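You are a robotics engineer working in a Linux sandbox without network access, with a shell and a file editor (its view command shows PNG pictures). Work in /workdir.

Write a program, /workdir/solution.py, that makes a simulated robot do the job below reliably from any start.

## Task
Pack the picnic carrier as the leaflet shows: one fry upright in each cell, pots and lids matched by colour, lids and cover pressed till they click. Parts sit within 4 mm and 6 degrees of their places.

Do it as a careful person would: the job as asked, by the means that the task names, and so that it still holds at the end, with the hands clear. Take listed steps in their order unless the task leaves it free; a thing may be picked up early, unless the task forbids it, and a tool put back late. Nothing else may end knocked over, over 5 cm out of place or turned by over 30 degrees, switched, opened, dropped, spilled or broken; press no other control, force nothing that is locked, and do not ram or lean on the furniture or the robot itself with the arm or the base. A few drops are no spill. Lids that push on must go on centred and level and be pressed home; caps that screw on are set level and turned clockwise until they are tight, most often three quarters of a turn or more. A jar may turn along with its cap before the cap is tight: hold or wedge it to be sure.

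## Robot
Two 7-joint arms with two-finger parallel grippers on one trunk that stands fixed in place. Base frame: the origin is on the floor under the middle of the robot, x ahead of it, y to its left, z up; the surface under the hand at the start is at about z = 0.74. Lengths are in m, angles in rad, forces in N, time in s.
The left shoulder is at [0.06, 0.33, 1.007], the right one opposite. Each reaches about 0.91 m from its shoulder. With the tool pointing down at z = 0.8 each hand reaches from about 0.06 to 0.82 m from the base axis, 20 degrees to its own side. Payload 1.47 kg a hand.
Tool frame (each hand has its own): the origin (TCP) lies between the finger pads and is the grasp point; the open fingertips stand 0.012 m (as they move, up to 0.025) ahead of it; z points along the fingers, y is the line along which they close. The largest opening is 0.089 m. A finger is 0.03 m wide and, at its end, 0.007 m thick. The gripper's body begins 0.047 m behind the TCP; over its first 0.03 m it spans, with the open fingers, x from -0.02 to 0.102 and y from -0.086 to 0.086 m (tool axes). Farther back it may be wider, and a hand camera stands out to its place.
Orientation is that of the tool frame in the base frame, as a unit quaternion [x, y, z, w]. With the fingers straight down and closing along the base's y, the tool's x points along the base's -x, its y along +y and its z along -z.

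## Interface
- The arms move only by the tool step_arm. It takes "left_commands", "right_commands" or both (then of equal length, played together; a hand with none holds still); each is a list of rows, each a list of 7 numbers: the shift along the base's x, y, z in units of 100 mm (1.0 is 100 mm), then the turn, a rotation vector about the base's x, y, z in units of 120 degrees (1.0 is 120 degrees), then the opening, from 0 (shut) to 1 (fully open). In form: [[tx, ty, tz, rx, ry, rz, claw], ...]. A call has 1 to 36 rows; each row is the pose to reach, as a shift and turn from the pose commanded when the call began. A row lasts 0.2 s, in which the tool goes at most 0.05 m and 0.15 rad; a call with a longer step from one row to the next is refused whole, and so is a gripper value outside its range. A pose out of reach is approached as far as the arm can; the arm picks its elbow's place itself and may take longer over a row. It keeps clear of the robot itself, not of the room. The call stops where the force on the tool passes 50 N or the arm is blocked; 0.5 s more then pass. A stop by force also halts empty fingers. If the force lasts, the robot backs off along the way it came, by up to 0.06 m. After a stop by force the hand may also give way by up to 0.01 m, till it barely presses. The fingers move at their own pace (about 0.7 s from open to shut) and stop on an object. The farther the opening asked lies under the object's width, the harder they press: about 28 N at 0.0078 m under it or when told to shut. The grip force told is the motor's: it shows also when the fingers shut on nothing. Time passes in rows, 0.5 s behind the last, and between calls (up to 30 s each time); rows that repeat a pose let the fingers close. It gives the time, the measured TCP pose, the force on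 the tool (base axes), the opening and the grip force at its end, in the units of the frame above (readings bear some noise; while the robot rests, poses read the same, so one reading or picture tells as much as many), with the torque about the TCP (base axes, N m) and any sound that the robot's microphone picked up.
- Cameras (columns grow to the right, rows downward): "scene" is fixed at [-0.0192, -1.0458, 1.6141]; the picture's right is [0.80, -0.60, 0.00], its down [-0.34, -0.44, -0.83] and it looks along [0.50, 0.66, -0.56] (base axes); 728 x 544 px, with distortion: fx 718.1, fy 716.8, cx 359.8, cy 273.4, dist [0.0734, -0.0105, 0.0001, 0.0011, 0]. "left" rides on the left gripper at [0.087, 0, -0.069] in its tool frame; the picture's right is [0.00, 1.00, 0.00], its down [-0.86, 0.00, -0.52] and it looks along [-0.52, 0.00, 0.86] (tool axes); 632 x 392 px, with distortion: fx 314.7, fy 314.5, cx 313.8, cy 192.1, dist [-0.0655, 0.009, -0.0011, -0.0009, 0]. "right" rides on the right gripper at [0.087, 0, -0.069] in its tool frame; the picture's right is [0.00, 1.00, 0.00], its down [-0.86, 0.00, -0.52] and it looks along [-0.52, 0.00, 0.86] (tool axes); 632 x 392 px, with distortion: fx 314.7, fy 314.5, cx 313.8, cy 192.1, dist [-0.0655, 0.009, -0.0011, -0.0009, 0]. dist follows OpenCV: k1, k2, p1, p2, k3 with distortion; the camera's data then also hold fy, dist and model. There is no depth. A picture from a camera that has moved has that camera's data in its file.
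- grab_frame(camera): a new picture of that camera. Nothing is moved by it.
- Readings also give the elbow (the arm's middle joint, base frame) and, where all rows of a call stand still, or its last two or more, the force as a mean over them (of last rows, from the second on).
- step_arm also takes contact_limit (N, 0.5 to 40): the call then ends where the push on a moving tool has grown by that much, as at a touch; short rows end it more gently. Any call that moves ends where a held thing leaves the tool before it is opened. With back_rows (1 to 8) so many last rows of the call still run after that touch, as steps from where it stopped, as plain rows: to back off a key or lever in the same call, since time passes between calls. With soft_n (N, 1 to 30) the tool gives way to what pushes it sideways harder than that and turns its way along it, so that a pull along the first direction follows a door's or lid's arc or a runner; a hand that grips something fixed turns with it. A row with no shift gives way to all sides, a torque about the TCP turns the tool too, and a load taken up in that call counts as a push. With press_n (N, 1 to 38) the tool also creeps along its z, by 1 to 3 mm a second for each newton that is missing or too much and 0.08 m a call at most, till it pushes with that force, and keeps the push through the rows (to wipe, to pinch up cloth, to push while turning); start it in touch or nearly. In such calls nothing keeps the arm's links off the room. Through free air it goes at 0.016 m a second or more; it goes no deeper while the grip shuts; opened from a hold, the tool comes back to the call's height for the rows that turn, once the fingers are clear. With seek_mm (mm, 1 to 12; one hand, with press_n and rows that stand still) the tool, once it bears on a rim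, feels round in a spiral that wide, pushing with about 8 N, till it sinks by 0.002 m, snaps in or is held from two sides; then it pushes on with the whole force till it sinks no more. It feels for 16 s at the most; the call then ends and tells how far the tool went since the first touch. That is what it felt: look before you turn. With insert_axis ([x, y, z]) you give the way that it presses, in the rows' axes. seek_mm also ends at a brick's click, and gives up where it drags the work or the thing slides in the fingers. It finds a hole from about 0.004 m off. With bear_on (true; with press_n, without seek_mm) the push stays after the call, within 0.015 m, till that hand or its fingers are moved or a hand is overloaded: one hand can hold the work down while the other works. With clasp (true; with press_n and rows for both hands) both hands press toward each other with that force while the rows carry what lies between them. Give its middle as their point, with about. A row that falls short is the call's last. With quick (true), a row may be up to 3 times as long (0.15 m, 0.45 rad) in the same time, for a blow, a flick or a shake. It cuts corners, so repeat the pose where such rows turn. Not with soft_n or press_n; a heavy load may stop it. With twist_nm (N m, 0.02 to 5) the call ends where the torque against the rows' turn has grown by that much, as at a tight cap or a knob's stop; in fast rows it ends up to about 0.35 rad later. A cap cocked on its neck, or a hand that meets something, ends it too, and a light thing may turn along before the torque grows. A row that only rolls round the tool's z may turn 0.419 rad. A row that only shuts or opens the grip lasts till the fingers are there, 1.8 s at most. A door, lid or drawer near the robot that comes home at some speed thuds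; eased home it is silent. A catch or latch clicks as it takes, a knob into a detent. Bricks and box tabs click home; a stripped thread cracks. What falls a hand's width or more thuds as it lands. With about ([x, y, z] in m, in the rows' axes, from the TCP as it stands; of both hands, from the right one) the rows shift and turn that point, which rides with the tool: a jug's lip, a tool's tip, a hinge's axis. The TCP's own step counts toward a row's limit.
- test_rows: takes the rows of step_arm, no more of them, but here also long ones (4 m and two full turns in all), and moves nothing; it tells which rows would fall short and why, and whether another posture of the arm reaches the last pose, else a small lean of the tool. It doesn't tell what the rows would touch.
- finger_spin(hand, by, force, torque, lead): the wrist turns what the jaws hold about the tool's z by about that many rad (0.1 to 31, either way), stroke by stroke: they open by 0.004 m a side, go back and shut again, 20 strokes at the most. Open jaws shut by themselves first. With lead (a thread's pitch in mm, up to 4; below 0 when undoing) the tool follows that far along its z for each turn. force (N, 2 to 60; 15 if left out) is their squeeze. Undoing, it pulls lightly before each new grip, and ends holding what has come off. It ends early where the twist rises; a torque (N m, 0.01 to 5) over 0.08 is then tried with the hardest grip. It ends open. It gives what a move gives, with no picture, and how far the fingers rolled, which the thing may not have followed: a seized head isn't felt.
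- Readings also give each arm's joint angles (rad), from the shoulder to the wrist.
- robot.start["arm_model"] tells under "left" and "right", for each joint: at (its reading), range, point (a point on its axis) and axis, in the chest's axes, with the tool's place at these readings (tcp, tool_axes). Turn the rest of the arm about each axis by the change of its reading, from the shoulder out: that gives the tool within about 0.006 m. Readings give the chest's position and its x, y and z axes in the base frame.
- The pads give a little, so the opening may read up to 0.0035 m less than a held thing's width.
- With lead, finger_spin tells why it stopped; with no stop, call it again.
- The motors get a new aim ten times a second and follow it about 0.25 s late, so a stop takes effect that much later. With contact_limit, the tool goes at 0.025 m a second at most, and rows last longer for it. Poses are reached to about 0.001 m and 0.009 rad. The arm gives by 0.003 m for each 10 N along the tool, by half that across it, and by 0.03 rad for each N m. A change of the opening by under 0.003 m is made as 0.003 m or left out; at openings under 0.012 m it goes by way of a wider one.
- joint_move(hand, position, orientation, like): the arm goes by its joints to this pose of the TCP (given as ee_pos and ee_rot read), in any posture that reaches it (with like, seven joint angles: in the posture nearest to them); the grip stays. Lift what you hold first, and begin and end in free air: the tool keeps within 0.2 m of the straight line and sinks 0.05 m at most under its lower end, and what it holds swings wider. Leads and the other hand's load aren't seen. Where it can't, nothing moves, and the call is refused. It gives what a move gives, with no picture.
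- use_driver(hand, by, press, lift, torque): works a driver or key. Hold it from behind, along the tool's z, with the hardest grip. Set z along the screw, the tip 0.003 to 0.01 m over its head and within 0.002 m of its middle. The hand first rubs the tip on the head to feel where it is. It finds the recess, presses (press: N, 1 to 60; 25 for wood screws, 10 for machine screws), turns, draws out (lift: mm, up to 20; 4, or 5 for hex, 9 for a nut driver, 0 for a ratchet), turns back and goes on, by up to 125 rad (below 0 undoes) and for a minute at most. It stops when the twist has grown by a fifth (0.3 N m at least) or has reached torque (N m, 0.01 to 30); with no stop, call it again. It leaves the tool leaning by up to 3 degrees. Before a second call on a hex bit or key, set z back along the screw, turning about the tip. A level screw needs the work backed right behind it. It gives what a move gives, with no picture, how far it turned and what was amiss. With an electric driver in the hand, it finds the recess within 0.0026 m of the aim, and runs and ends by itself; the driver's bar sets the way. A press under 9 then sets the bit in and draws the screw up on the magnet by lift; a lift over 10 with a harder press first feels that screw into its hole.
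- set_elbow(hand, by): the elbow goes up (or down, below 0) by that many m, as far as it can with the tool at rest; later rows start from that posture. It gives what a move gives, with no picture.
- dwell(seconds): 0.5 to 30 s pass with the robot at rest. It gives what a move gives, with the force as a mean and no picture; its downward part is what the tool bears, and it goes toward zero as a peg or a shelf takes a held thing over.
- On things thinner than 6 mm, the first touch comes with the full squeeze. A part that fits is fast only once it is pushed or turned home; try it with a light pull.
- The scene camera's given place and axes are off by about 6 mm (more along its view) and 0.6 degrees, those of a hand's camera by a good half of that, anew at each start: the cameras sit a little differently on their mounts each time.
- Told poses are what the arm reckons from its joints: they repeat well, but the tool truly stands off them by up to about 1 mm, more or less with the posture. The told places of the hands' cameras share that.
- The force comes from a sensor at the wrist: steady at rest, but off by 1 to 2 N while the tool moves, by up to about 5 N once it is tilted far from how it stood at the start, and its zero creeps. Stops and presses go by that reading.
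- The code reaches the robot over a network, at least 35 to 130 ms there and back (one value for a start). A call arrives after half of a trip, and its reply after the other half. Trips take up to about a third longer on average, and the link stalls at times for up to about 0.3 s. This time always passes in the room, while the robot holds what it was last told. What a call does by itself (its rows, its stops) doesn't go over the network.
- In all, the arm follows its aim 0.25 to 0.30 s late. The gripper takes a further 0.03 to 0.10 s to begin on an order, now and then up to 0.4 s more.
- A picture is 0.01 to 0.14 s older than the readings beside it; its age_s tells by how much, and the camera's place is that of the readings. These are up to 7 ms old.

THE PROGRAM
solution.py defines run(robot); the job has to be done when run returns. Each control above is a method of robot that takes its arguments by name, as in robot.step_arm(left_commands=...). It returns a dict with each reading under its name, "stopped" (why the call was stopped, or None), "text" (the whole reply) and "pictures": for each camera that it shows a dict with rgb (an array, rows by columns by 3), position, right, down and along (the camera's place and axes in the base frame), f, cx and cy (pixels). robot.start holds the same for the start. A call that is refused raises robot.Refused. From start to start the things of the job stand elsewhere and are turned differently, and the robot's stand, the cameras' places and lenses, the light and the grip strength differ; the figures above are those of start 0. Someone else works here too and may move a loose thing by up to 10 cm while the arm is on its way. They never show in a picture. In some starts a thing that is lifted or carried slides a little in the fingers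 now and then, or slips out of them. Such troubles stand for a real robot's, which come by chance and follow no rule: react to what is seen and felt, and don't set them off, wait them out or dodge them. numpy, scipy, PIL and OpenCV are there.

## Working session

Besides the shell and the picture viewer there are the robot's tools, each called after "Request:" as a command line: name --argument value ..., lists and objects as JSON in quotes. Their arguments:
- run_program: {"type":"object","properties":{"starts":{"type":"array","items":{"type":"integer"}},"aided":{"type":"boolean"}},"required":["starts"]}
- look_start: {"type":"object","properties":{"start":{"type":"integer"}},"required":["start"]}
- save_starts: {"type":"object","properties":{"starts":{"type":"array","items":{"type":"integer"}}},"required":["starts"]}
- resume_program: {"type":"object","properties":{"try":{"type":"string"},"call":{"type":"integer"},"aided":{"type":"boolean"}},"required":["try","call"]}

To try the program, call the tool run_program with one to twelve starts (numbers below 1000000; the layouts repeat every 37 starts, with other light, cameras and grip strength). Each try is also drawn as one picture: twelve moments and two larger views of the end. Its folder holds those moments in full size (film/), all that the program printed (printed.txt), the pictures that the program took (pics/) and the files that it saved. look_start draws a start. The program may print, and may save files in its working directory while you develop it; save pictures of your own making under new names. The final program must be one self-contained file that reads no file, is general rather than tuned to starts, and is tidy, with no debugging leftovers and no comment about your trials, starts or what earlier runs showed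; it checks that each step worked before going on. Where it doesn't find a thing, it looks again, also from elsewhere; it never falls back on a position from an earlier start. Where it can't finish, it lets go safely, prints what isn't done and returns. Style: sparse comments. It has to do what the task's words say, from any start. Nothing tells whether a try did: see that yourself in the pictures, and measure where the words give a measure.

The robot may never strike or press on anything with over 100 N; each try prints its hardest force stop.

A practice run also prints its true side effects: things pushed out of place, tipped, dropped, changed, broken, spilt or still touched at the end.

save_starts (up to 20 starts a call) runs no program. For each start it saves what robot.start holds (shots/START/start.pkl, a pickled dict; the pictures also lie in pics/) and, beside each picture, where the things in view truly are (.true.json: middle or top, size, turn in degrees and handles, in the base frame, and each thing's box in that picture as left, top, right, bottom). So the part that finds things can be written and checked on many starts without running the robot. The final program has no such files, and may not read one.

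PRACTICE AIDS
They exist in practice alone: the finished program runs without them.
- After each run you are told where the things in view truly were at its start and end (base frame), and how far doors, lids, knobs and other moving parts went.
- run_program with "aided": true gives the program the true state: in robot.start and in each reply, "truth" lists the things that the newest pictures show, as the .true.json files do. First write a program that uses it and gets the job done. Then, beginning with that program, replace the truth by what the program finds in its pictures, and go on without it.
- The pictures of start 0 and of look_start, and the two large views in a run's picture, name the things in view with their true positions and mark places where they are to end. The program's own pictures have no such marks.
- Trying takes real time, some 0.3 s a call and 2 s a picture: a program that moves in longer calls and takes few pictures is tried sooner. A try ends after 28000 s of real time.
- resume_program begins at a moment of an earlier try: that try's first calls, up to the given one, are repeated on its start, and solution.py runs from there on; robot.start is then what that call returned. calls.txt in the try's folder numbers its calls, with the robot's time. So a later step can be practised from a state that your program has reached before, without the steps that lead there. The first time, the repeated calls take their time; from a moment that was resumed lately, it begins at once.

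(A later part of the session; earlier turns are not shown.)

View /workdir/tmp/o.png

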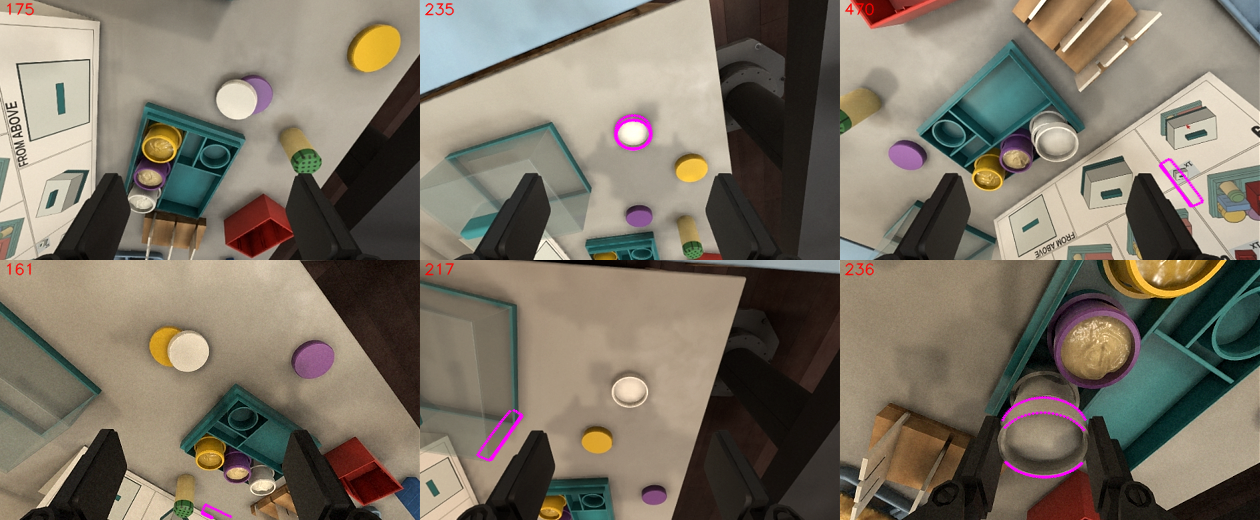

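```bash
cd /workdir; wc -l src/*.py; cat src/10_geometry.py
```

```text
  302 src/10_geometry.py
  377 src/20_vision.py
  160 src/30_arm.py
  209 src/40_plan.py
  240 src/50_scene.py
  523 src/60_job.py
 1811 total
"""Pack the picnic carrier. Lengths are in mm; poses are 4x4 matrices in the robot's base frame."""
from collections import namedtuple
from contextlib import suppress
from copy import copy
from functools import cache
from itertools import combinations, product

import cv2
import numpy as np
from numpy.linalg import inv, norm
from scipy.ndimage import gaussian_filter1d, maximum_filter1d
from scipy.spatial.transform import Rotation

TABLE = 740.5
SPAN = 88.9
UP = np.array([0.0, 0.0, 1.0])


class Trouble(Exception):
    """A step did not work out."""


# ---------------------------------------------------------------- geometry

def rot(vector):
    return Rotation.from_rotvec(vector).as_matrix()


def rotvec(R):
    return Rotation.from_matrix(R[:3, :3]).as_rotvec()


def pose(x=0.0, y=0.0, z=0.0, yaw=0.0, pitch=0.0, roll=0.0):
    T = np.eye(4)
    T[:3, :3] = Rotation.from_euler("ZYX", [yaw, pitch, roll], degrees=True).as_matrix()
    T[:3, 3] = x, y, z
    return T


def apply(T, points):
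    return np.asarray(points, float) @ T[:3, :3].T + T[:3, 3]


def shifted(T, x=0.0, y=0.0, z=0.0):
    T = T.copy()
    T[:3, 3] += x, y, z
    return T


def twisted(T, twist, about):
    """T shifted by twist[:3] and turned by twist[3:] about a point."""
    M = np.eye(4)
    M[:3, :3] = rot(twist[3:])
    M[:3, 3] = about + twist[:3] - M[:3, :3] @ about
    return M @ T


def angle(a, b):
    return np.degrees(np.arccos(np.clip(a @ b, -1, 1)))


def heading(T):
    return np.degrees(np.arctan2(T[1, 0], T[0, 0]))


def gap(A, B, lever=50):
    """Distance between two poses, with their turn counted at the end of a lever."""
    return norm(A[:3, 3] - B[:3, 3]) + lever * norm(rotvec(A @ inv(B)))


def block(hx, hy, z0, z1, x=0.0, y=0.0, r=0.0):
    return x, y, hx, hy, z0, z1, r


def drum(r, z0, z1, x=0.0, y=0.0):
    return block(r, r, z0, z1, x, y, r)


def frame(hx, hy, wall, z0, z1):
    w = wall / 2
    return [b for s in (-1, 1) for b in (block(w, hy, z0, z1, x=s * (hx - w)), block(hx, w, z0, z1, y=s * (hy - w)))]


def outline(hx, hy, z, x=0.0, y=0.0, r=0.0):
    """Closed polyline of a level rectangle with rounded corners."""
    arc = np.linspace(0, np.pi / 2, 1 if r == 0 else 4 if r < 12 else 11)
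    points = [(x + sx * (hx - r) + r * np.cos(a), y + sy * (hy - r) + r * np.sin(a), z)
              for k, (sx, sy) in enumerate(((1, 1), (-1, 1), (-1, -1), (1, -1))) for a in arc + k * np.pi / 2]
    return np.array(points + points[:1])


def circle(r, z, x=0.0, y=0.0):
    return outline(r, r, z, x, y, r)


def posts(hx, hy, z0, z1):
    return [np.array([(x, y, z0), (x, y, z1)]) for x in (-hx, hx) for y in (-hy, hy)]


def lathe(*profile):
    return np.vstack([circle(r, z) for r, z in profile])


def pillow(hx, hy, z0, z1, r):
    """Vertices of a box with rounded edges."""
    steps = [(r * (1 - np.sin(a)), r * (1 - np.cos(a))) for a in (0.15, 0.8, np.pi / 2)]
    return np.vstack([outline(hx - i, hy - i, z, r=r - i) for i, d in steps for z in (z0 + d, z1 - d)])


def pieces(line, step):
    """Middles and directions of the short pieces of a polyline."""
    out = []
    for a, b in zip(line[:-1], line[1:]):
        length = norm(b - a)
        if length > 0.01:
            n = int(length / step) + 1
            out += [[*(a + (b - a) * (k + 0.5) / n), *((b - a) / length)] for k in range(n)]
    return np.array(out)


def lattice(xs, ys, zs):
    return np.array(list(product(xs, ys, zs)), float)


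SIDES = np.array([(np.cos(a), np.sin(a), 0) for a in np.arange(16) * np.pi / 8 + 1e-6])
PLANES = np.vstack([SIDES, (1e-6, 0, 1), (1e-6, 0, -1)])


class Shape:
    """A rigid thing: its solids, the edges that show, and where it has which colour."""

    def __init__(self, solids, paint, lines=(), hull=None, clear=(), rests=((0, 0),), spin=180, ends=False, step=5.0):
        self.solids = [*solids, *clear]
        self.colour = next(iter(paint))
        self.paint, self.hull, self.spin, self.ends, self.step = paint, hull, spin, ends, step
        self.rests = [pose(pitch=pitch, roll=roll) for pitch, roll in rests]
        self.prisms = [np.vstack([outline(hx, hy, z, x, y, r) for z in (z0, z1)]) for x, y, hx, hy, z0, z1, r in self.solids]
        self.corners = np.vstack(self.prisms)
        self.centre = (self.corners.max(0) + self.corners.min(0)) / 2
        self.half = self.corners.max(0) - self.centre
        self.radius = norm(self.corners - self.centre, axis=1).max()
        self.bounds = np.array([(p @ PLANES.T).max(0) - 0.35 - 0.02 * solid[6] for p, solid in zip(self.prisms, self.solids)])
        self.opaque, self.members = len(solids), [(self, np.eye(4))]
        lines = [line if isinstance(line, tuple) else (line, self.colour) for line in lines]
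        marks = [(pieces(np.array(line, float), max(3.0, self.radius / 16)), colour) for line, colour in lines]
        self.lines = np.vstack([np.zeros((0, 6))] + [m for m, _ in marks])
        self.line_colours = np.array([colour for m, colour in marks for _ in m], "U8")
        self.twins = [pose(yaw=a) for a in range(0, 360, spin or 15)]
        self.twins += [twisted(T, np.array([0, 0, 0, np.pi, 0, 0]), self.centre) for T in self.twins if ends]

    def hides(self, T, points, eye, clear=False):
        """Which points the shape at T hides from the eye, counting its clear parts or not."""
        out = np.zeros(len(points), bool)
        back = inv(T)
        start, ray = apply(back, points), apply(back, eye) - apply(back, points)
        ray /= norm(ray, axis=1)[:, None]
        along = np.maximum(((self.centre - start) * ray).sum(1), 0)
        near = norm(start + ray * along[:, None] - self.centre, axis=1) < self.radius
        rate = (ray[near] @ PLANES.T)[:, None] + 1e-12
        t = (self.bounds[:None if clear else self.opaque] - (start[near] @ PLANES.T)[:, None]) / rate
        enter, leave = np.where(rate < 0, t, 0.3).max(2), np.where(rate > 0, t, 1e9).min(2)
        out[near] = (enter < leave).any(1)
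        return out

    def holds(self, T, points):
        """Which points lie inside the shape at T."""
        return ((apply(inv(T), points) @ PLANES.T)[:, None] < self.bounds).all(2).any(1)

    def resting(self, T, floor):
        return shifted(T, z=floor - apply(T, self.corners)[:, 2].min())

    def set_at(self, T, x, y, floor):
        return self.resting(shifted(T, *((x, y) - apply(T, self.centre)[:2])), floor)

    def levelled(self, T):
        """T set straight on the face that the shape stands on."""
        up = T[2, :3] * (abs(T[2, :3]) > 0.17)
        return twisted(T, np.r_[0, 0, 0, np.cross(T[:3, :3] @ up / norm(up), (0, 0, 1))], apply(T, self.centre))

    def joined(self, members):
        """This shape together with others that sit in it."""
        whole = copy(self)
        whole.members = self.members + members
        whole.paint = self.paint | {part.colour: apply(local, part.paint[part.colour])
                                    for part, local in members if part.colour != "white"}
        return whole

    def chunks(self, T):
        """Convex clouds that make up the shape at T, cut short where it slopes."""
        for prism, solid in zip(self.prisms, self.solids):
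            count = 1 + int((solid[5] - solid[4]) / 8 * (0.08 < abs(T[2, 2]) < 0.995))
            low, high = np.split(prism, 2)
            for k in range(count):
                yield apply(T, np.vstack([low + (high - low) * (k + i) / count for i in (0, 1)]))


RINGS = {"white": -55, "purple": 0, "yellow": 55}
LYING = ((0, 0), (0, 90), (0, 180))


def base_shape():
    rings = [(x, 37) for x in RINGS.values()]
    solids = [block(89.8, 70.8, 0, 6), *frame(91, 72, 8, 4, 15.8), *frame(84.3, 65.3, 2, 6, 28),
              block(82, 1.4, 6, 25.5, y=9.6), block(1.4, 36, 6, 25.5, 23.6, -27), block(29, 1.4, 6, 25.5, 53, -16.5),
              drum(22, 6, 24, 53.6, -40.6), *(drum(25.6, 6, 22, x, y) for x, y in rings)]
    lines = [outline(89.9, 70.9, 0), outline(91, 72, 15.8), outline(82.3, 63.3, 28), circle(22, 24, 53.6, -40.6),
             *((circle(25.6, 22, x, 37), colour) for colour, x in RINGS.items())]
    for s in (-1.4, 1.4):
        lines += [[(-82, 9.6 + s, 25.5), (82, 9.6 + s, 25.5)], [(23.6 + s, -63, 25.5), (23.6 + s, 8, 25.5)],
                  [(26, -16.5 + s, 25.5), (82, -16.5 + s, 25.5)]]
    paint = {"teal": pieces(outline(84, 65, 16), 16)[:, :3]}
    paint.update({colour: circle(23.5, 21, x, 37)[:-1:4] for colour, x in RINGS.items() if colour != "white"})
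    return Shape(solids, paint, lines, spin=360, step=9)


def pot_shape(colour):
    profile = (19, 0), (19.8, 2), (21.3, 33), (21.9, 39), (21, 42)
    return Shape([drum(19.5, 0, 20), drum(21.4, 20, 41.5)], {colour: lathe((19.5, 41), (19.5, 40), (17, 24), (16, 8))[::7]},
                 [circle(18.4, 42)], lathe(*profile), rests=LYING, spin=0)


def lid_shape(colour):
    profile = (25.3, 0.5), (25.3, 10.5), (24.4, 12)
    return Shape([drum(25.3, 0, 11.6)], {colour: lathe((22, 11), (12, 11))[::5]}, [circle(24.4, 12)], lathe(*profile),
                 rests=((0, 0), (0, 180), (0, 90)), spin=0)


def divider_shape(half, slots, mouth):
    lines = [[(x + s, y, mouth), (x + s, y, 25)] for x in slots for s in (-1.7, 1.7) for y in (-1.5, 1.5)]
    lines += [[(-half, y, 50), (half, y, 50)] for y in (-1.5, 1.5)]
    lines += 3 * [[(x, -1.5, z), (x, 1.5, z)] for x in (-half, half) for z in (0, 50)]
    paint = np.vstack([lattice(np.linspace(4 - half, half - 4, n), [0], zs) for n, zs in ((5, [6, 28]), (12, [49.9]))])
    return Shape([block(half, 1.5, 0, 50)], {"white": paint},
                 lines, lattice([-half, half], [-1.5, 1.5], [0, 50]), rests=((0, 90),), step=4)


BASE = base_shape()
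POTS = {colour: pot_shape(colour) for colour in RINGS}
LIDS = {colour: lid_shape(colour) for colour in RINGS}
LONG = divider_shape(47.5, (-16.5, 16.5), 48)
SHORT = divider_shape(31, (0,), 2)
DIVIDERS = LONG, SHORT
SHAKER = Shape([drum(17, 0, 66)], {"green": lathe((14, 62), (7, 65))[::6], "beige": lathe((12, 12))[::6]},
               [circle(17, 52)], lathe((16.5, 0), (17, 1), (17, 62.3), (13.5, 66)), rests=LYING, spin=0, step=4)
ICE = Shape([block(27, 10, 0, 62, r=4)], {"blue": lattice([-23, 0, 23], [-7, 7], [5, 31, 58])},
            hull=pillow(27, 10, 0, 62, 4), rests=((0, 0), (0, 90), (90, 0)), ends=True, step=4)
HOLDER = Shape([block(50, 33.5, 0, 4), *frame(51, 34.5, 2.6, 1, 50)],
               {"red": lattice([-47, -16, 16, 47], [-31, 31], [5, 46])},
               [outline(51, 34.5, 50), outline(48.8, 32.3, 50), outline(50.6, 34.1, 1), *posts(51, 34.5, 4, 50)],
               rests=((0, 0), (0, 90), (90, 0), (0, 180)), step=6)
FRY = Shape([block(10.2, 9.6, 0, 76, r=3)], {"gold": lattice([-6, 6], [-6, 6], [5, 27, 49, 71])},
            hull=pillow(9.3, 9.1, 0.5, 75.5, 3.5), rests=((0, 90), (0, 0)), spin=90, ends=True, step=4)
FRY_ENDS = [Shape(FRY.solids, {"gold": lattice([-4, 4], [-4, 4], [75])}, spin=30,
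                  hull=np.array([(x, y, z) for x, y in section for z in (50, 74)]))
            for section in (((-10.1, -5.5), (-7.3, -9.1), (7, -9.1), (10.6, -5.2), (5.5, 9.7), (-3, 9.7), (-7, 8.3)),
                            ((-10.4, -4.5), (-7.3, -9.2), (7, -9.3), (10.4, -4.5), (6.5, 8.8), (0, 9.8), (-7.1, 8)))]
COVER = Shape([block(38.4, 7.5, 82, 104.5, r=2), *frame(89.1, 70.1, 3.1, 0, 11.5)],
              {"teal": np.vstack([lattice(np.linspace(-33, 33, 8), [-4, 4], [97]), pieces(outline(88, 69, 6), 30)[:, :3]])},
              [outline(hx, hx - 19, z) for hx in (89.1, 86) for z in (0, 11.5)], pillow(38.4, 7.5, 82.5, 104.5, 2.5),
              clear=[block(88.7, 69.7, 0, 81.7)], rests=((0, 0), (0, 90), (90, 0)), step=5)
RACK = Shape([block(42, 59, 0, 17.5)], {"wood": lattice([-36, 0, 36], [-53, -25, -12, 12, 25, 53], [15])},
             [outline(42, 59, 17.5), outline(42, 59, 0)], step=6)
RAILS = -75.8, -31.8, 31.8, 75.8
TRAY = Shape([block(105, 71, 0, 2), *frame(114, 80, 8, 0, 12.5), *(block(3.5, 70, 0, 12.5, x) for x in RAILS)],
             {"steel": pieces(outline(105, 71, 10), 22)[:, :3]},
             [outline(114, 80, 12.5, r=18), *([(x + s, 15, 12), (x + s, 60, 12)] for x in RAILS for s in (-2.6, 2.6))],
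             step=10)
LEAFLET = Shape([block(2, 212, -3, 303, x=2)],
                {"white": np.vstack([lattice([0], np.linspace(-200, 200, 12), [10]), lattice([0], [-204, 204], [50, 100, 150])])},
                [[(0, -212, 303), (0, -212, 0), (0, 212, 0), (0, 212, 303)]], rests=((30, 0),), spin=360, step=10)


def tip_depth(opening):
    return np.interp(opening, [0, 22, 49, 70, 89], [24.5, 25, 23, 18.5, 12])


def gripper(opening):
    """Convex pieces of the hand in its tool frame, each between two rectangles (x0, x1, y0, y1, z); fingers first."""
    h, tip = opening / 2, tip_depth(opening)
    y, z = (np.interp(opening, [0, 22, 49, 89], v) for v in ([49, 60, 69, 83], [-38, -43, -50, -70]))
    finger = [((-15, 15, h, h + 6.5, tip), (-15, 15, h, h + 6.5, tip - 12)),
              ((-15, 15, h, h + 12, tip - 12), (-15, 15, h, h + 12, tip - 38)),
              ((-15, 15, h, h + 16, tip - 38), (-11, 11, h * 0.5 + 5, y, min(z, tip - 55)))]
    finger += [tuple((x0, x1, -y1, -y0, z) for x0, x1, y0, y1, z in piece) for piece in finger]
    return finger + [((-11, 11, -y, y, min(z, -47)), (-11, 11, -y, y, z - 22)),
                     ((-24, 30, -51, 51, -47), (-37, 37, -45, 45, -150)),
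                     ((-57, -30, -16, 16, -78), (-57, -30, -16, 16, -118)),
                     ((90, 100, -16, 16, -62), (72, 113, -16, 16, -82)),
                     ((72, 113, -16, 16, -82), (30, 60, -16, 16, -150)),
                     ((-42, 42, -42, 42, -150), (-48, 48, -48, 48, -260))]


def skin(piece, spacing):
    """Points on the surface of a piece of the hand."""
    (a, b), size = np.array(piece, float), np.abs(np.diff(piece[0][:4]))[::2]
    counts = [int(s / spacing) + 2 for s in (*size, abs(a[4] - b[4]))]
    grid = lattice(*(np.linspace(0, 1, n) for n in counts))
    u, v, w = grid[((grid == 0) | (grid == 1)).any(1)].T
    x0, x1, y0, y1, z = (a + (b - a) * w[:, None]).T
    return np.c_[x0 + (x1 - x0) * u, y0 + (y1 - y0) * v, z]
```

```bash
cd /workdir; cat src/20_vision.py
```

```text
# ---------------------------------------------------------------- vision

# hue, its tolerance, least and greatest saturation; all against the table's colour
COLOURS = {"red": (2, 16, 0.35, 9), "wood": (54, 9, 0.24, 0.58), "gold": (65, 11, 0.3, 0.7), "yellow": (77, 9, 0.48, 9),
           "beige": (73, 10, 0.22, 0.52), "green": (139, 16, 0.28, 9), "teal": (187, 16, 0.15, 9),
           "steel": (223, 16, 0.12, 0.44), "blue": (223, 15, 0.44, 9), "purple": (302, 22, 0.2, 9)}
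BLENDS = {"gold": ("gold", "green"), "green": ("green", "beige")}
RANDOM = np.random.default_rng(1)


def ramp(value, low, high):
    return np.clip((value - low) / (high - low), 0, 1)


def camera_pose(picture):
    u, _, v = np.linalg.svd(np.array([picture["right"], picture["down"], picture["along"]], float).T)
    T = pose(*np.array(picture["position"]) * 1000)
    T[:3, :3] = u @ v
    return T


class View:
    """An undistorted picture of a hand's camera."""

    def __init__(self, picture, arm, haze=0.0):
        self.arm, self.opening, self.shade = arm, arm.width, 0.6 if arm.load else 0.0
        self.K = np.array([[picture["f"], 0, picture["cx"]], [0, picture["fy"], picture["cy"]], [0, 0, 1]])
        self.size = picture["rgb"].shape[1::-1]
        maps = cv2.initUndistortRectifyMap(self.K, np.array(picture["dist"], float), None, self.K, self.size, cv2.CV_32F)
        self.rgb = cv2.remap(picture["rgb"], *maps, cv2.INTER_CUBIC, borderMode=cv2.BORDER_REPLICATE)
        if haze:
            self.rgb = np.clip((self.rgb - haze * arm.grey) / (1 - haze), 0, 255).astype(np.uint8)
        self.tool, self.cache = arm.T, {}

    @property
    def T(self):
        return self.tool @ self.arm.camera

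    def project(self, points):
        q = apply(inv(self.T), points) @ self.K.T
        return q[..., :2] / np.maximum(q[..., 2:], 1.0)

    def scale(self, point):
        """Pixels per mm at a point."""
        return self.K[0, 0] / max(apply(inv(self.T), point)[2], 30)

    def lookup(self, image, uv):
        u, v = (np.clip(uv[..., k] + 0.5, 0, self.size[k] - 1).astype(np.int32) for k in (0, 1))
        return image[v, u]

    def sees(self, uv):
        if "free" not in self.cache:
            free = np.zeros(self.size[::-1], np.uint8)
            free[4:-4, 4:-4] = 1
            for piece in gripper(self.opening)[:6]:
                hull = cv2.convexHull(self.project(apply(self.tool, skin(piece, 999))).astype(np.int32))
                cv2.fillConvexPoly(free, hull, 0)
                cv2.polylines(free, [hull], True, 0, 7)
            self.cache["free"] = free > 0
        return self.lookup(self.cache["free"], uv)

    def colour(self, name, blur=0):
        """How well each pixel agrees with a named colour, from 0 to 255."""
        if (name, blur) not in self.cache:
            self.cache[name, blur] = cv2.blur(self.colour(name), (2 * blur + 1,) * 2) if blur else self.classify(name)
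        return self.cache[name, blur]

    def classify(self, name):
        if "tone" not in self.cache:
            r, g, b = cv2.split(np.log((cv2.GaussianBlur(self.rgb, (0, 0), 0.8) + np.float32(8)) / (self.arm.grey + 8)))
            self.cache["tone"] = np.array([*cv2.cartToPolar(r - g, g - b, angleInDegrees=True), (r + g + b) / 3], np.float16)
        saturation, hue, light = self.cache["tone"].astype(np.float32)
        if name == "white":
            match = ramp(saturation, 0.24, 0.12) * ramp(light + self.shade, -0.25, 0.3)
        elif name == "table":
            match = ramp(saturation, 0.2, 0.12) * ramp(light, -0.75, -0.55)
        else:
            middle, width, low, high = COLOURS[name]
            match = (ramp(abs((hue - middle + 180) % 360 - 180), 1.4 * width, 0.7 * width)
                     * ramp(saturation, 0.7 * low, 1.1 * low) * ramp(saturation, 1.15 * high, 0.9 * high))
        return (match * 255).astype(np.uint8)

    def visible(self, points, things):
        seen = self.sees(self.project(points))
        for shape, T in things:
            if seen.any():
                seen[seen] = ~shape.hides(T, points[seen], self.T[:3, 3])
        return seen

    def edges(self, shape, T, others):
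        """Visible edge points of a shape with their picture normals, colours, and whether they bound it."""
        points, along = apply(T, shape.lines[:, :3]), shape.lines[:, 3:] @ T[:3, :3].T
        colours, outer = shape.line_colours, np.zeros(len(points), bool)
        if shape.hull is not None:
            cloud = apply(T, shape.hull)
            uv = self.project(cloud)
            order = cv2.convexHull(uv.astype(np.float32), returnPoints=False)[:, 0]
            order = np.r_[order, order[0]]
            way = np.r_[0, np.cumsum(norm(np.diff(uv[order], axis=0), axis=1))]
            count = int(np.clip(way[-1] / 4, 24, 110))
            at = (np.arange(count) + 0.5) / count * way[-1]
            rim, ahead = (np.array([np.interp(at + d, way, c) for c in cloud[order].T]).T for d in (0, 0.05))
            points, along = np.vstack([points, rim]), np.vstack([along, (ahead - rim) / norm(ahead - rim + 1e-9, axis=1)[:, None]])
            colours, outer = np.r_[colours, [shape.colour] * count], np.r_[outer, np.ones(count, bool)]
        tangent = self.project(points + 0.1 * along) - self.project(points)
        length = norm(tangent, axis=1)
        seen = self.visible(points, others) & (length > 0.015 * self.scale(T[:3, 3]))
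        if (seen & ~outer).any():
            seen[seen & ~outer] = ~shape.hides(T, points[seen & ~outer], self.T[:3, 3])
        normals = tangent[seen, ::-1] * (1, -1) / length[seen, None]
        return points[seen], normals, colours[seen], outer[seen]


class Trace:
    """The picture's profiles across the edges that a shape at T would show."""

    def __init__(self, view, shape, T, others, reach):
        self.view = view
        self.points, normals, colours, outer = view.edges(shape, T, others)
        self.offsets = np.arange(-2 * reach, 2 * reach + 1) / 2
        self.count = len(self.points)
        if not self.count:
            return
        uv = view.project(self.points)
        line = uv[:, None] + (np.arange(-2 * reach - 4, 2 * reach + 5) / 2)[:, None] * normals[:, None]
        sideways = normals[:, None, ::-1] * (1.5, -1.5)
        soft = view.rgb.astype(np.float32)
        profile = sum(cv2.remap(soft, (line + k * sideways).astype(np.float32), None, cv2.INTER_CUBIC,
                                borderMode=cv2.BORDER_REPLICATE) for k in (-1, 0, 1)) / 3
        self.slope = norm(gaussian_filter1d(profile, 1.4, axis=1, order=1), axis=2)[:, 4:-4] * 2
        contrast = self.slope / (profile.mean(2)[:, 4:-4] + 40)
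        match = np.zeros(line.shape[:2])
        for name in set(colours):
            own = colours == name
            match[own] = np.max([view.lookup(view.colour(n), line[own]) for n in BLENDS.get(name, [name])], 0) / 255
        inside, outside = match[:, :-8], match[:, 8:]
        tint = np.where(outer[:, None], 0.35 * inside + 0.65 * ramp(inside - outside, 0, 0.4), np.maximum(inside, outside))
        crest = ramp(self.slope / (maximum_filter1d(self.slope, 5, axis=1) + 1e-6), 0.6, 1)
        self.evidence = crest * contrast ** 2 / (contrast ** 2 + 0.04 ** 2) * (0.45 + 0.55 * tint) * view.sees(line[:, 4:-4])
        local = apply(inv(view.T), self.points)
        flat = normals * np.diag(view.K)[:2]
        self.gain = (np.c_[flat, -(flat * local[:, :2]).sum(1) / local[:, 2]] / local[:, 2:]) @ view.T[:3, :3].T

    def jacobian(self, about):
        """Pixels along the normals for each unit of a twist about a point."""
        return np.c_[self.gain, np.cross(self.points - about, self.gain)]

    def peaks(self):
        """Offsets of the likeliest edges and their weights."""
        s = self.slope
        merit = self.evidence[:, 1:-1] * (s[:, 1:-1] >= s[:, :-2]) * (s[:, 1:-1] > s[:, 2:])
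        merit = merit * np.sqrt(s[:, 1:-1]) * np.exp(-(self.offsets[1:-1] / self.offsets[-1]) ** 2)
        i, j = np.arange(self.count), merit.argmax(1) + 1
        bend = np.minimum(s[i, j - 1] - 2 * s[i, j] + s[i, j + 1], -1e-6)
        return self.offsets[j] + 0.25 * (s[i, j - 1] - s[i, j + 1]) / bend, self.evidence[i, j] * (merit.max(1) > 0)

    def support(self):
        middle = len(self.offsets) // 2
        return self.evidence[:, middle - 1:middle + 2].max(1)


def placed(shape, T, others):
    """The members of a shape at T, each with all that may hide it."""
    members = [(part, T @ local) for part, local in shape.members]
    return [(part, at, others + [m for m in members if m[1] is not at]) for part, at in members]


def traces(shape, T, views, others, reach):
    centre = apply(T, shape.centre)
    found = [Trace(v, *member, int(min(45, 2 + reach * v.scale(centre))))
             for v in views for member in placed(shape, T, others)]
    return [t for t in found if t.count > 5]


def freedom(shift, turn, axes=np.eye(3), lever=(0, 0, 0)):
    """Twists, as columns, that span how far a pose may be off: mm and degrees along axes, at the end of a lever."""
    twists = np.kron(np.eye(2), axes[:3, :3]) * np.r_[np.broadcast_to(shift, 3), np.radians(np.broadcast_to(turn, 3))]
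    twists[:3] += np.cross(twists[3:].T, lever).T
    return twists


def sweep(shape, T, views, others, spread):
    """Try many twists within the spread and return the one whose edges the pictures bear out best."""
    centre = apply(T, shape.centre)
    reach = 1.3 * (norm(spread[:3], 2) + 0.7 * shape.radius * norm(spread[3:], 2))
    found = traces(shape, T, views, others, reach)
    best = np.zeros(6)
    rates = [t.jacobian(centre) @ spread for t in found]
    for size in (1, 0.4, 0.15) if found else ():
        tries = np.vstack([best, best + RANDOM.uniform(-size, size, (400, 6))])
        merit = 0
        for t, rate in zip(found, rates):
            slop = max(size * np.sqrt((rate ** 2).sum(1).mean()) / 3, 0.7)
            smooth = gaussian_filter1d(maximum_filter1d(t.evidence, 2 * int(slop / 2) + 1, axis=1), slop, axis=1)
            index = np.clip((rate @ tries.T - t.offsets[0]) * 2 + 0.5, 0, len(t.offsets) - 1).astype(int)
            merit = merit + np.take_along_axis(smooth, index, 1).sum(0)
        best = tries[np.argmax(merit * (1 - 0.015 * (tries ** 2).sum(1)))]
    return best


def solve(rows, offsets, weights, prior):
    """Robust least squares for unknowns in units of their spread, which stand at prior."""
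    step = np.zeros(len(prior))
    for scale in (3, 1.5, 0.8, 0.5, 0.5):
        w = weights / (1 + ((offsets - rows @ step) / scale) ** 2)
        step = np.linalg.solve((rows.T * w) @ rows + 4 * np.eye(len(prior)), (rows.T * w) @ offsets - 4 * prior)
    return step


def fit(shape, start, views, others, spread):
    """The pose near start that fits the pictures, and how well it does, from 0 to 1."""
    T, moved = start, np.zeros(6)
    for size in 1, 0.4, 0.16, 0, 0:
        if size:
            moved += size * sweep(shape, T, views, others, spread * size)
        elif found := traces(shape, T, views, others, 0):
            offsets, weights = np.hstack([t.peaks() for t in found])
            rows = np.vstack([t.jacobian(apply(T, shape.centre)) for t in found]) @ spread
            moved += solve(rows, offsets, weights / max(weights.sum() / 16, 1), moved)
        T = twisted(start, spread @ moved, apply(start, shape.centre))
    return T, quality(shape, T, views, others)


def quality(shape, T, views, others):
    support = np.hstack([[0] * 4] + [t.support() for t in traces(shape, T, views, others, 0)]).mean()
    agree = []
    for part, at, hiding in placed(shape, T, others):
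        for name, points in part.paint.items():
            points = apply(at, points)
            seen = np.hstack([v.lookup(v.colour(name, 1), v.project(points[v.visible(points, hiding)])) for v in views])
            if len(seen):
                seen = np.sort(seen)[len(seen) // 2 * (name == "white"):]
                agree += [seen.mean() / 255] * (2 if name == part.colour else 1)
    return support * ramp(np.mean(agree or [0]), 0, 0.5)


def hunches(shape, views, others, area, stances, count, table):
    """Poses in an area (x0, x1, y0, y1) and in the given stances at which the colours suggest the shape."""
    step, pad = shape.step, int(shape.radius / shape.step) + 4
    xs, ys = (np.arange(area[k] - pad * step, area[k + 1] + pad * step, step) for k in (0, 2))
    grid = np.stack(np.meshgrid(xs, ys, 0, indexing="ij"), -1).reshape(-1, 3)

    @cache
    def layer(name, z):
        points, total, seen = grid + (0, 0, z), 0, 0.1
        for view in views:
            uv = view.project(points)
            sees = view.sees(uv)
            blur = int(np.clip(0.5 * step * view.scale(np.median(points[sees], 0)), 1, 8)) if sees.any() else 1
            match = view.lookup(view.colour(name, blur), uv) * sees / 255
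            sees[match > 0.2] = view.visible(points[match > 0.2], others)
            total, seen = total + match * sees, seen + sees
        return (total / seen).astype(np.float32).reshape(len(xs), len(ys))

    def agreement(name, points):
        cells = np.clip(np.round(points[:, :2] / step).astype(int) + pad, 0, 2 * pad)
        return sum(layer(name, round(z / 7) * 7)[i:len(xs) - 2 * pad + i, j:len(ys) - 2 * pad + j]
                   for (i, j), z in zip(cells, points[:, 2])) / len(points)

    found, on_table = [], table[cells_of(grid)].reshape(len(xs), len(ys))[pad:-pad, pad:-pad] | ~table.any()
    for stance in stances:
        for T in turns(shape, shifted(stance, *-apply(stance, shape.centre)[:2])):
            score = sum(agreement(name, lit(shape, name, T)) for name in shape.paint) / len(shape.paint)
            score -= (0.95 if shape.colour == "white" else 0.7) * agreement(shape.colour, surround(shape, T))
            tops = np.argwhere((score == cv2.dilate(score, np.ones((5, 5)))) & (score > 0.08) & on_table)
            tops = sorted(tops, key=lambda top: -score[tuple(top)])[:2 * count]
            found += [(score[i, j], shifted(T, xs[i + pad], ys[j + pad])) for i, j in tops]
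    best = []
    for _, T in sorted(found, key=lambda f: -f[0]):
        if all(apart(shape, T, other) > 3 * step for other in best) and not intrudes(shape, T, others):
            best.append(T)
        if len(best) == count:
            break
    return best


def lit(shape, name, T):
    """Where a shape shows a colour; white is told from the table only on top."""
    points = apply(T, shape.paint[name])
    return points[points[:, 2] >= np.median(points[:, 2]) - 1] if name == "white" and shape is not LEAFLET else points


def intrudes(shape, T, others, exempt=None):
    points, foot = apply(T, shape.paint[shape.colour]), apply(T, shape.centre)
    foot[2] = apply(T, shape.corners)[:, 2].min() + 3
    return any(other.holds(at, points).mean() > 0.15 or other.holds(at, foot[None])[0]
               for other, at in others if other is not exempt)


def surround(shape, T):
    """Points just beside a shape, where its colour should have ended."""
    if shape is LEAFLET:
        return apply(T, np.vstack([lattice([0], np.linspace(-200, 200, 6), [-18]), lattice([0], [-232, 232], [10, 70, 130])]))
    reach = (shape.half / (abs(SIDES @ T[:3, :3]) + 1e-6)).min(1) + 1.5 * shape.step
    return SIDES * reach[:, None] + (*apply(T, shape.centre)[:2], lit(shape, shape.colour, T)[:, 2].mean())


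def turns(shape, stance):
    upright = abs(stance[2, 2]) > 0.99
    if shape is LEAFLET:
        yaws = np.arange(-24, 25, 4)
    elif upright and not shape.spin:
        yaws = [0]
    else:
        full = shape.spin if upright else 180 if shape.ends else 360
        yaws = np.linspace(0, full, int(np.radians(full) * shape.radius / shape.step / 2) + 1, endpoint=False)
    return [pose(yaw=yaw) @ stance for yaw in yaws]


def apart(shape, A, B):
    """Roughly how far the farthest point of a shape lies between two poses that may differ by its symmetry."""
    def turn(k):
        return norm(A[:3, k] - B[:3, k]), norm(A[:3, k] + B[:3, k])

    tilt = min(turn(2)) if shape.ends else turn(2)[0]
    spin = 0 if shape.spin < 180 else min(turn(0)) if shape.spin == 180 else turn(0)[0]
    return norm(apply(A, shape.centre) - apply(B, shape.centre)) + max(tilt, spin) * shape.radius


def best_views(shape, T, views, count=3):
    def merit(view):
        return view.sees(view.project(apply(T, shape.corners))).mean() ** 2 * view.scale(apply(T, shape.centre)) ** 0.5

    return sorted(views, key=merit, reverse=True)[:count]


def search(shape, views, others, area, stances, loose, table):
    """The pose of a shape in an area that fits the pictures best, and how well it does."""
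    def refit(T):
        T, q = fit(shape, T, best_views(shape, T, views), others, spread)
        return T, q * (not intrudes(shape, T, others))

    slop = 1.6 * shape.step
    turn = 1.3 * np.degrees(slop / shape.radius)
    spread = freedom(slop, 1.5 * turn) if loose else freedom((slop, slop, 1), (0, 0, turn))
    found = [(None, 0.0)]
    count = (10 if shape.colour == "white" else 2) + 2 * len(stances)
    for T in hunches(shape, views, others, area, stances, count, table):
        found.append(refit(T))
        if found[-1][1] > 0.75 and len(stances) == 1:
            break
    found += [refit(T) for T, q in sorted(found, key=lambda f: -f[1])[:2] if 0.25 < q < 0.75]
    return max(found, key=lambda f: f[1])


def table_grey(views):
    pixels = np.vstack([v.rgb[:240:4, ::4].reshape(-1, 3) for v in views]).astype(np.float32)
    plain = (pixels.min(1) > 50) & (pixels.max(1) < 1.5 * pixels.min(1)) & (pixels[:, 0] > 0.85 * pixels[:, 2])
    return np.median(pixels[plain], 0)


def calibrate(arm, views, T, others):
    """Find how the camera sits on its mount from several views of the base; returns the base's pose and quality."""
    own = [fit(BASE, T, [v], others, freedom((10, 10, 7), (0, 0, 3)))[0] for v in views]
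    spread, play, total = freedom((20, 20, 2), (0.3, 0.3, 5)), freedom(10, 1.2), np.zeros(12)
    for _ in range(4):
        rows, offsets, weights, centre = [], [], [], apply(T, BASE.centre)
        for view, at in zip(views, own):
            for t in traces(BASE, at, [view], others, 0):
                offset, weight = t.peaks()
                common = apply(T @ inv(at), t.points)
                offsets.append(offset - ((common - t.points) * t.gain).sum(1))
                weights.append(weight)
                rows.append(np.c_[t.jacobian(centre) @ spread,
                                  -t.jacobian(view.T[:3, 3]) @ np.kron(np.eye(2), view.T[:3, :3]) @ play])
        if not rows:
            return T, 0.0
        step = solve(np.vstack(rows), np.hstack(offsets), np.hstack(weights), total)
        total += step
        T = twisted(T, spread @ step[:6], centre)
        arm.camera = twisted(arm.camera, np.kron(np.eye(2), arm.camera[:3, :3]) @ play @ step[6:], arm.camera[:3, 3])
        own = [T] * len(views)
    for view in views:
        view.cache.clear()
    return T, min(quality(BASE, T, [v], others) for v in views)
```

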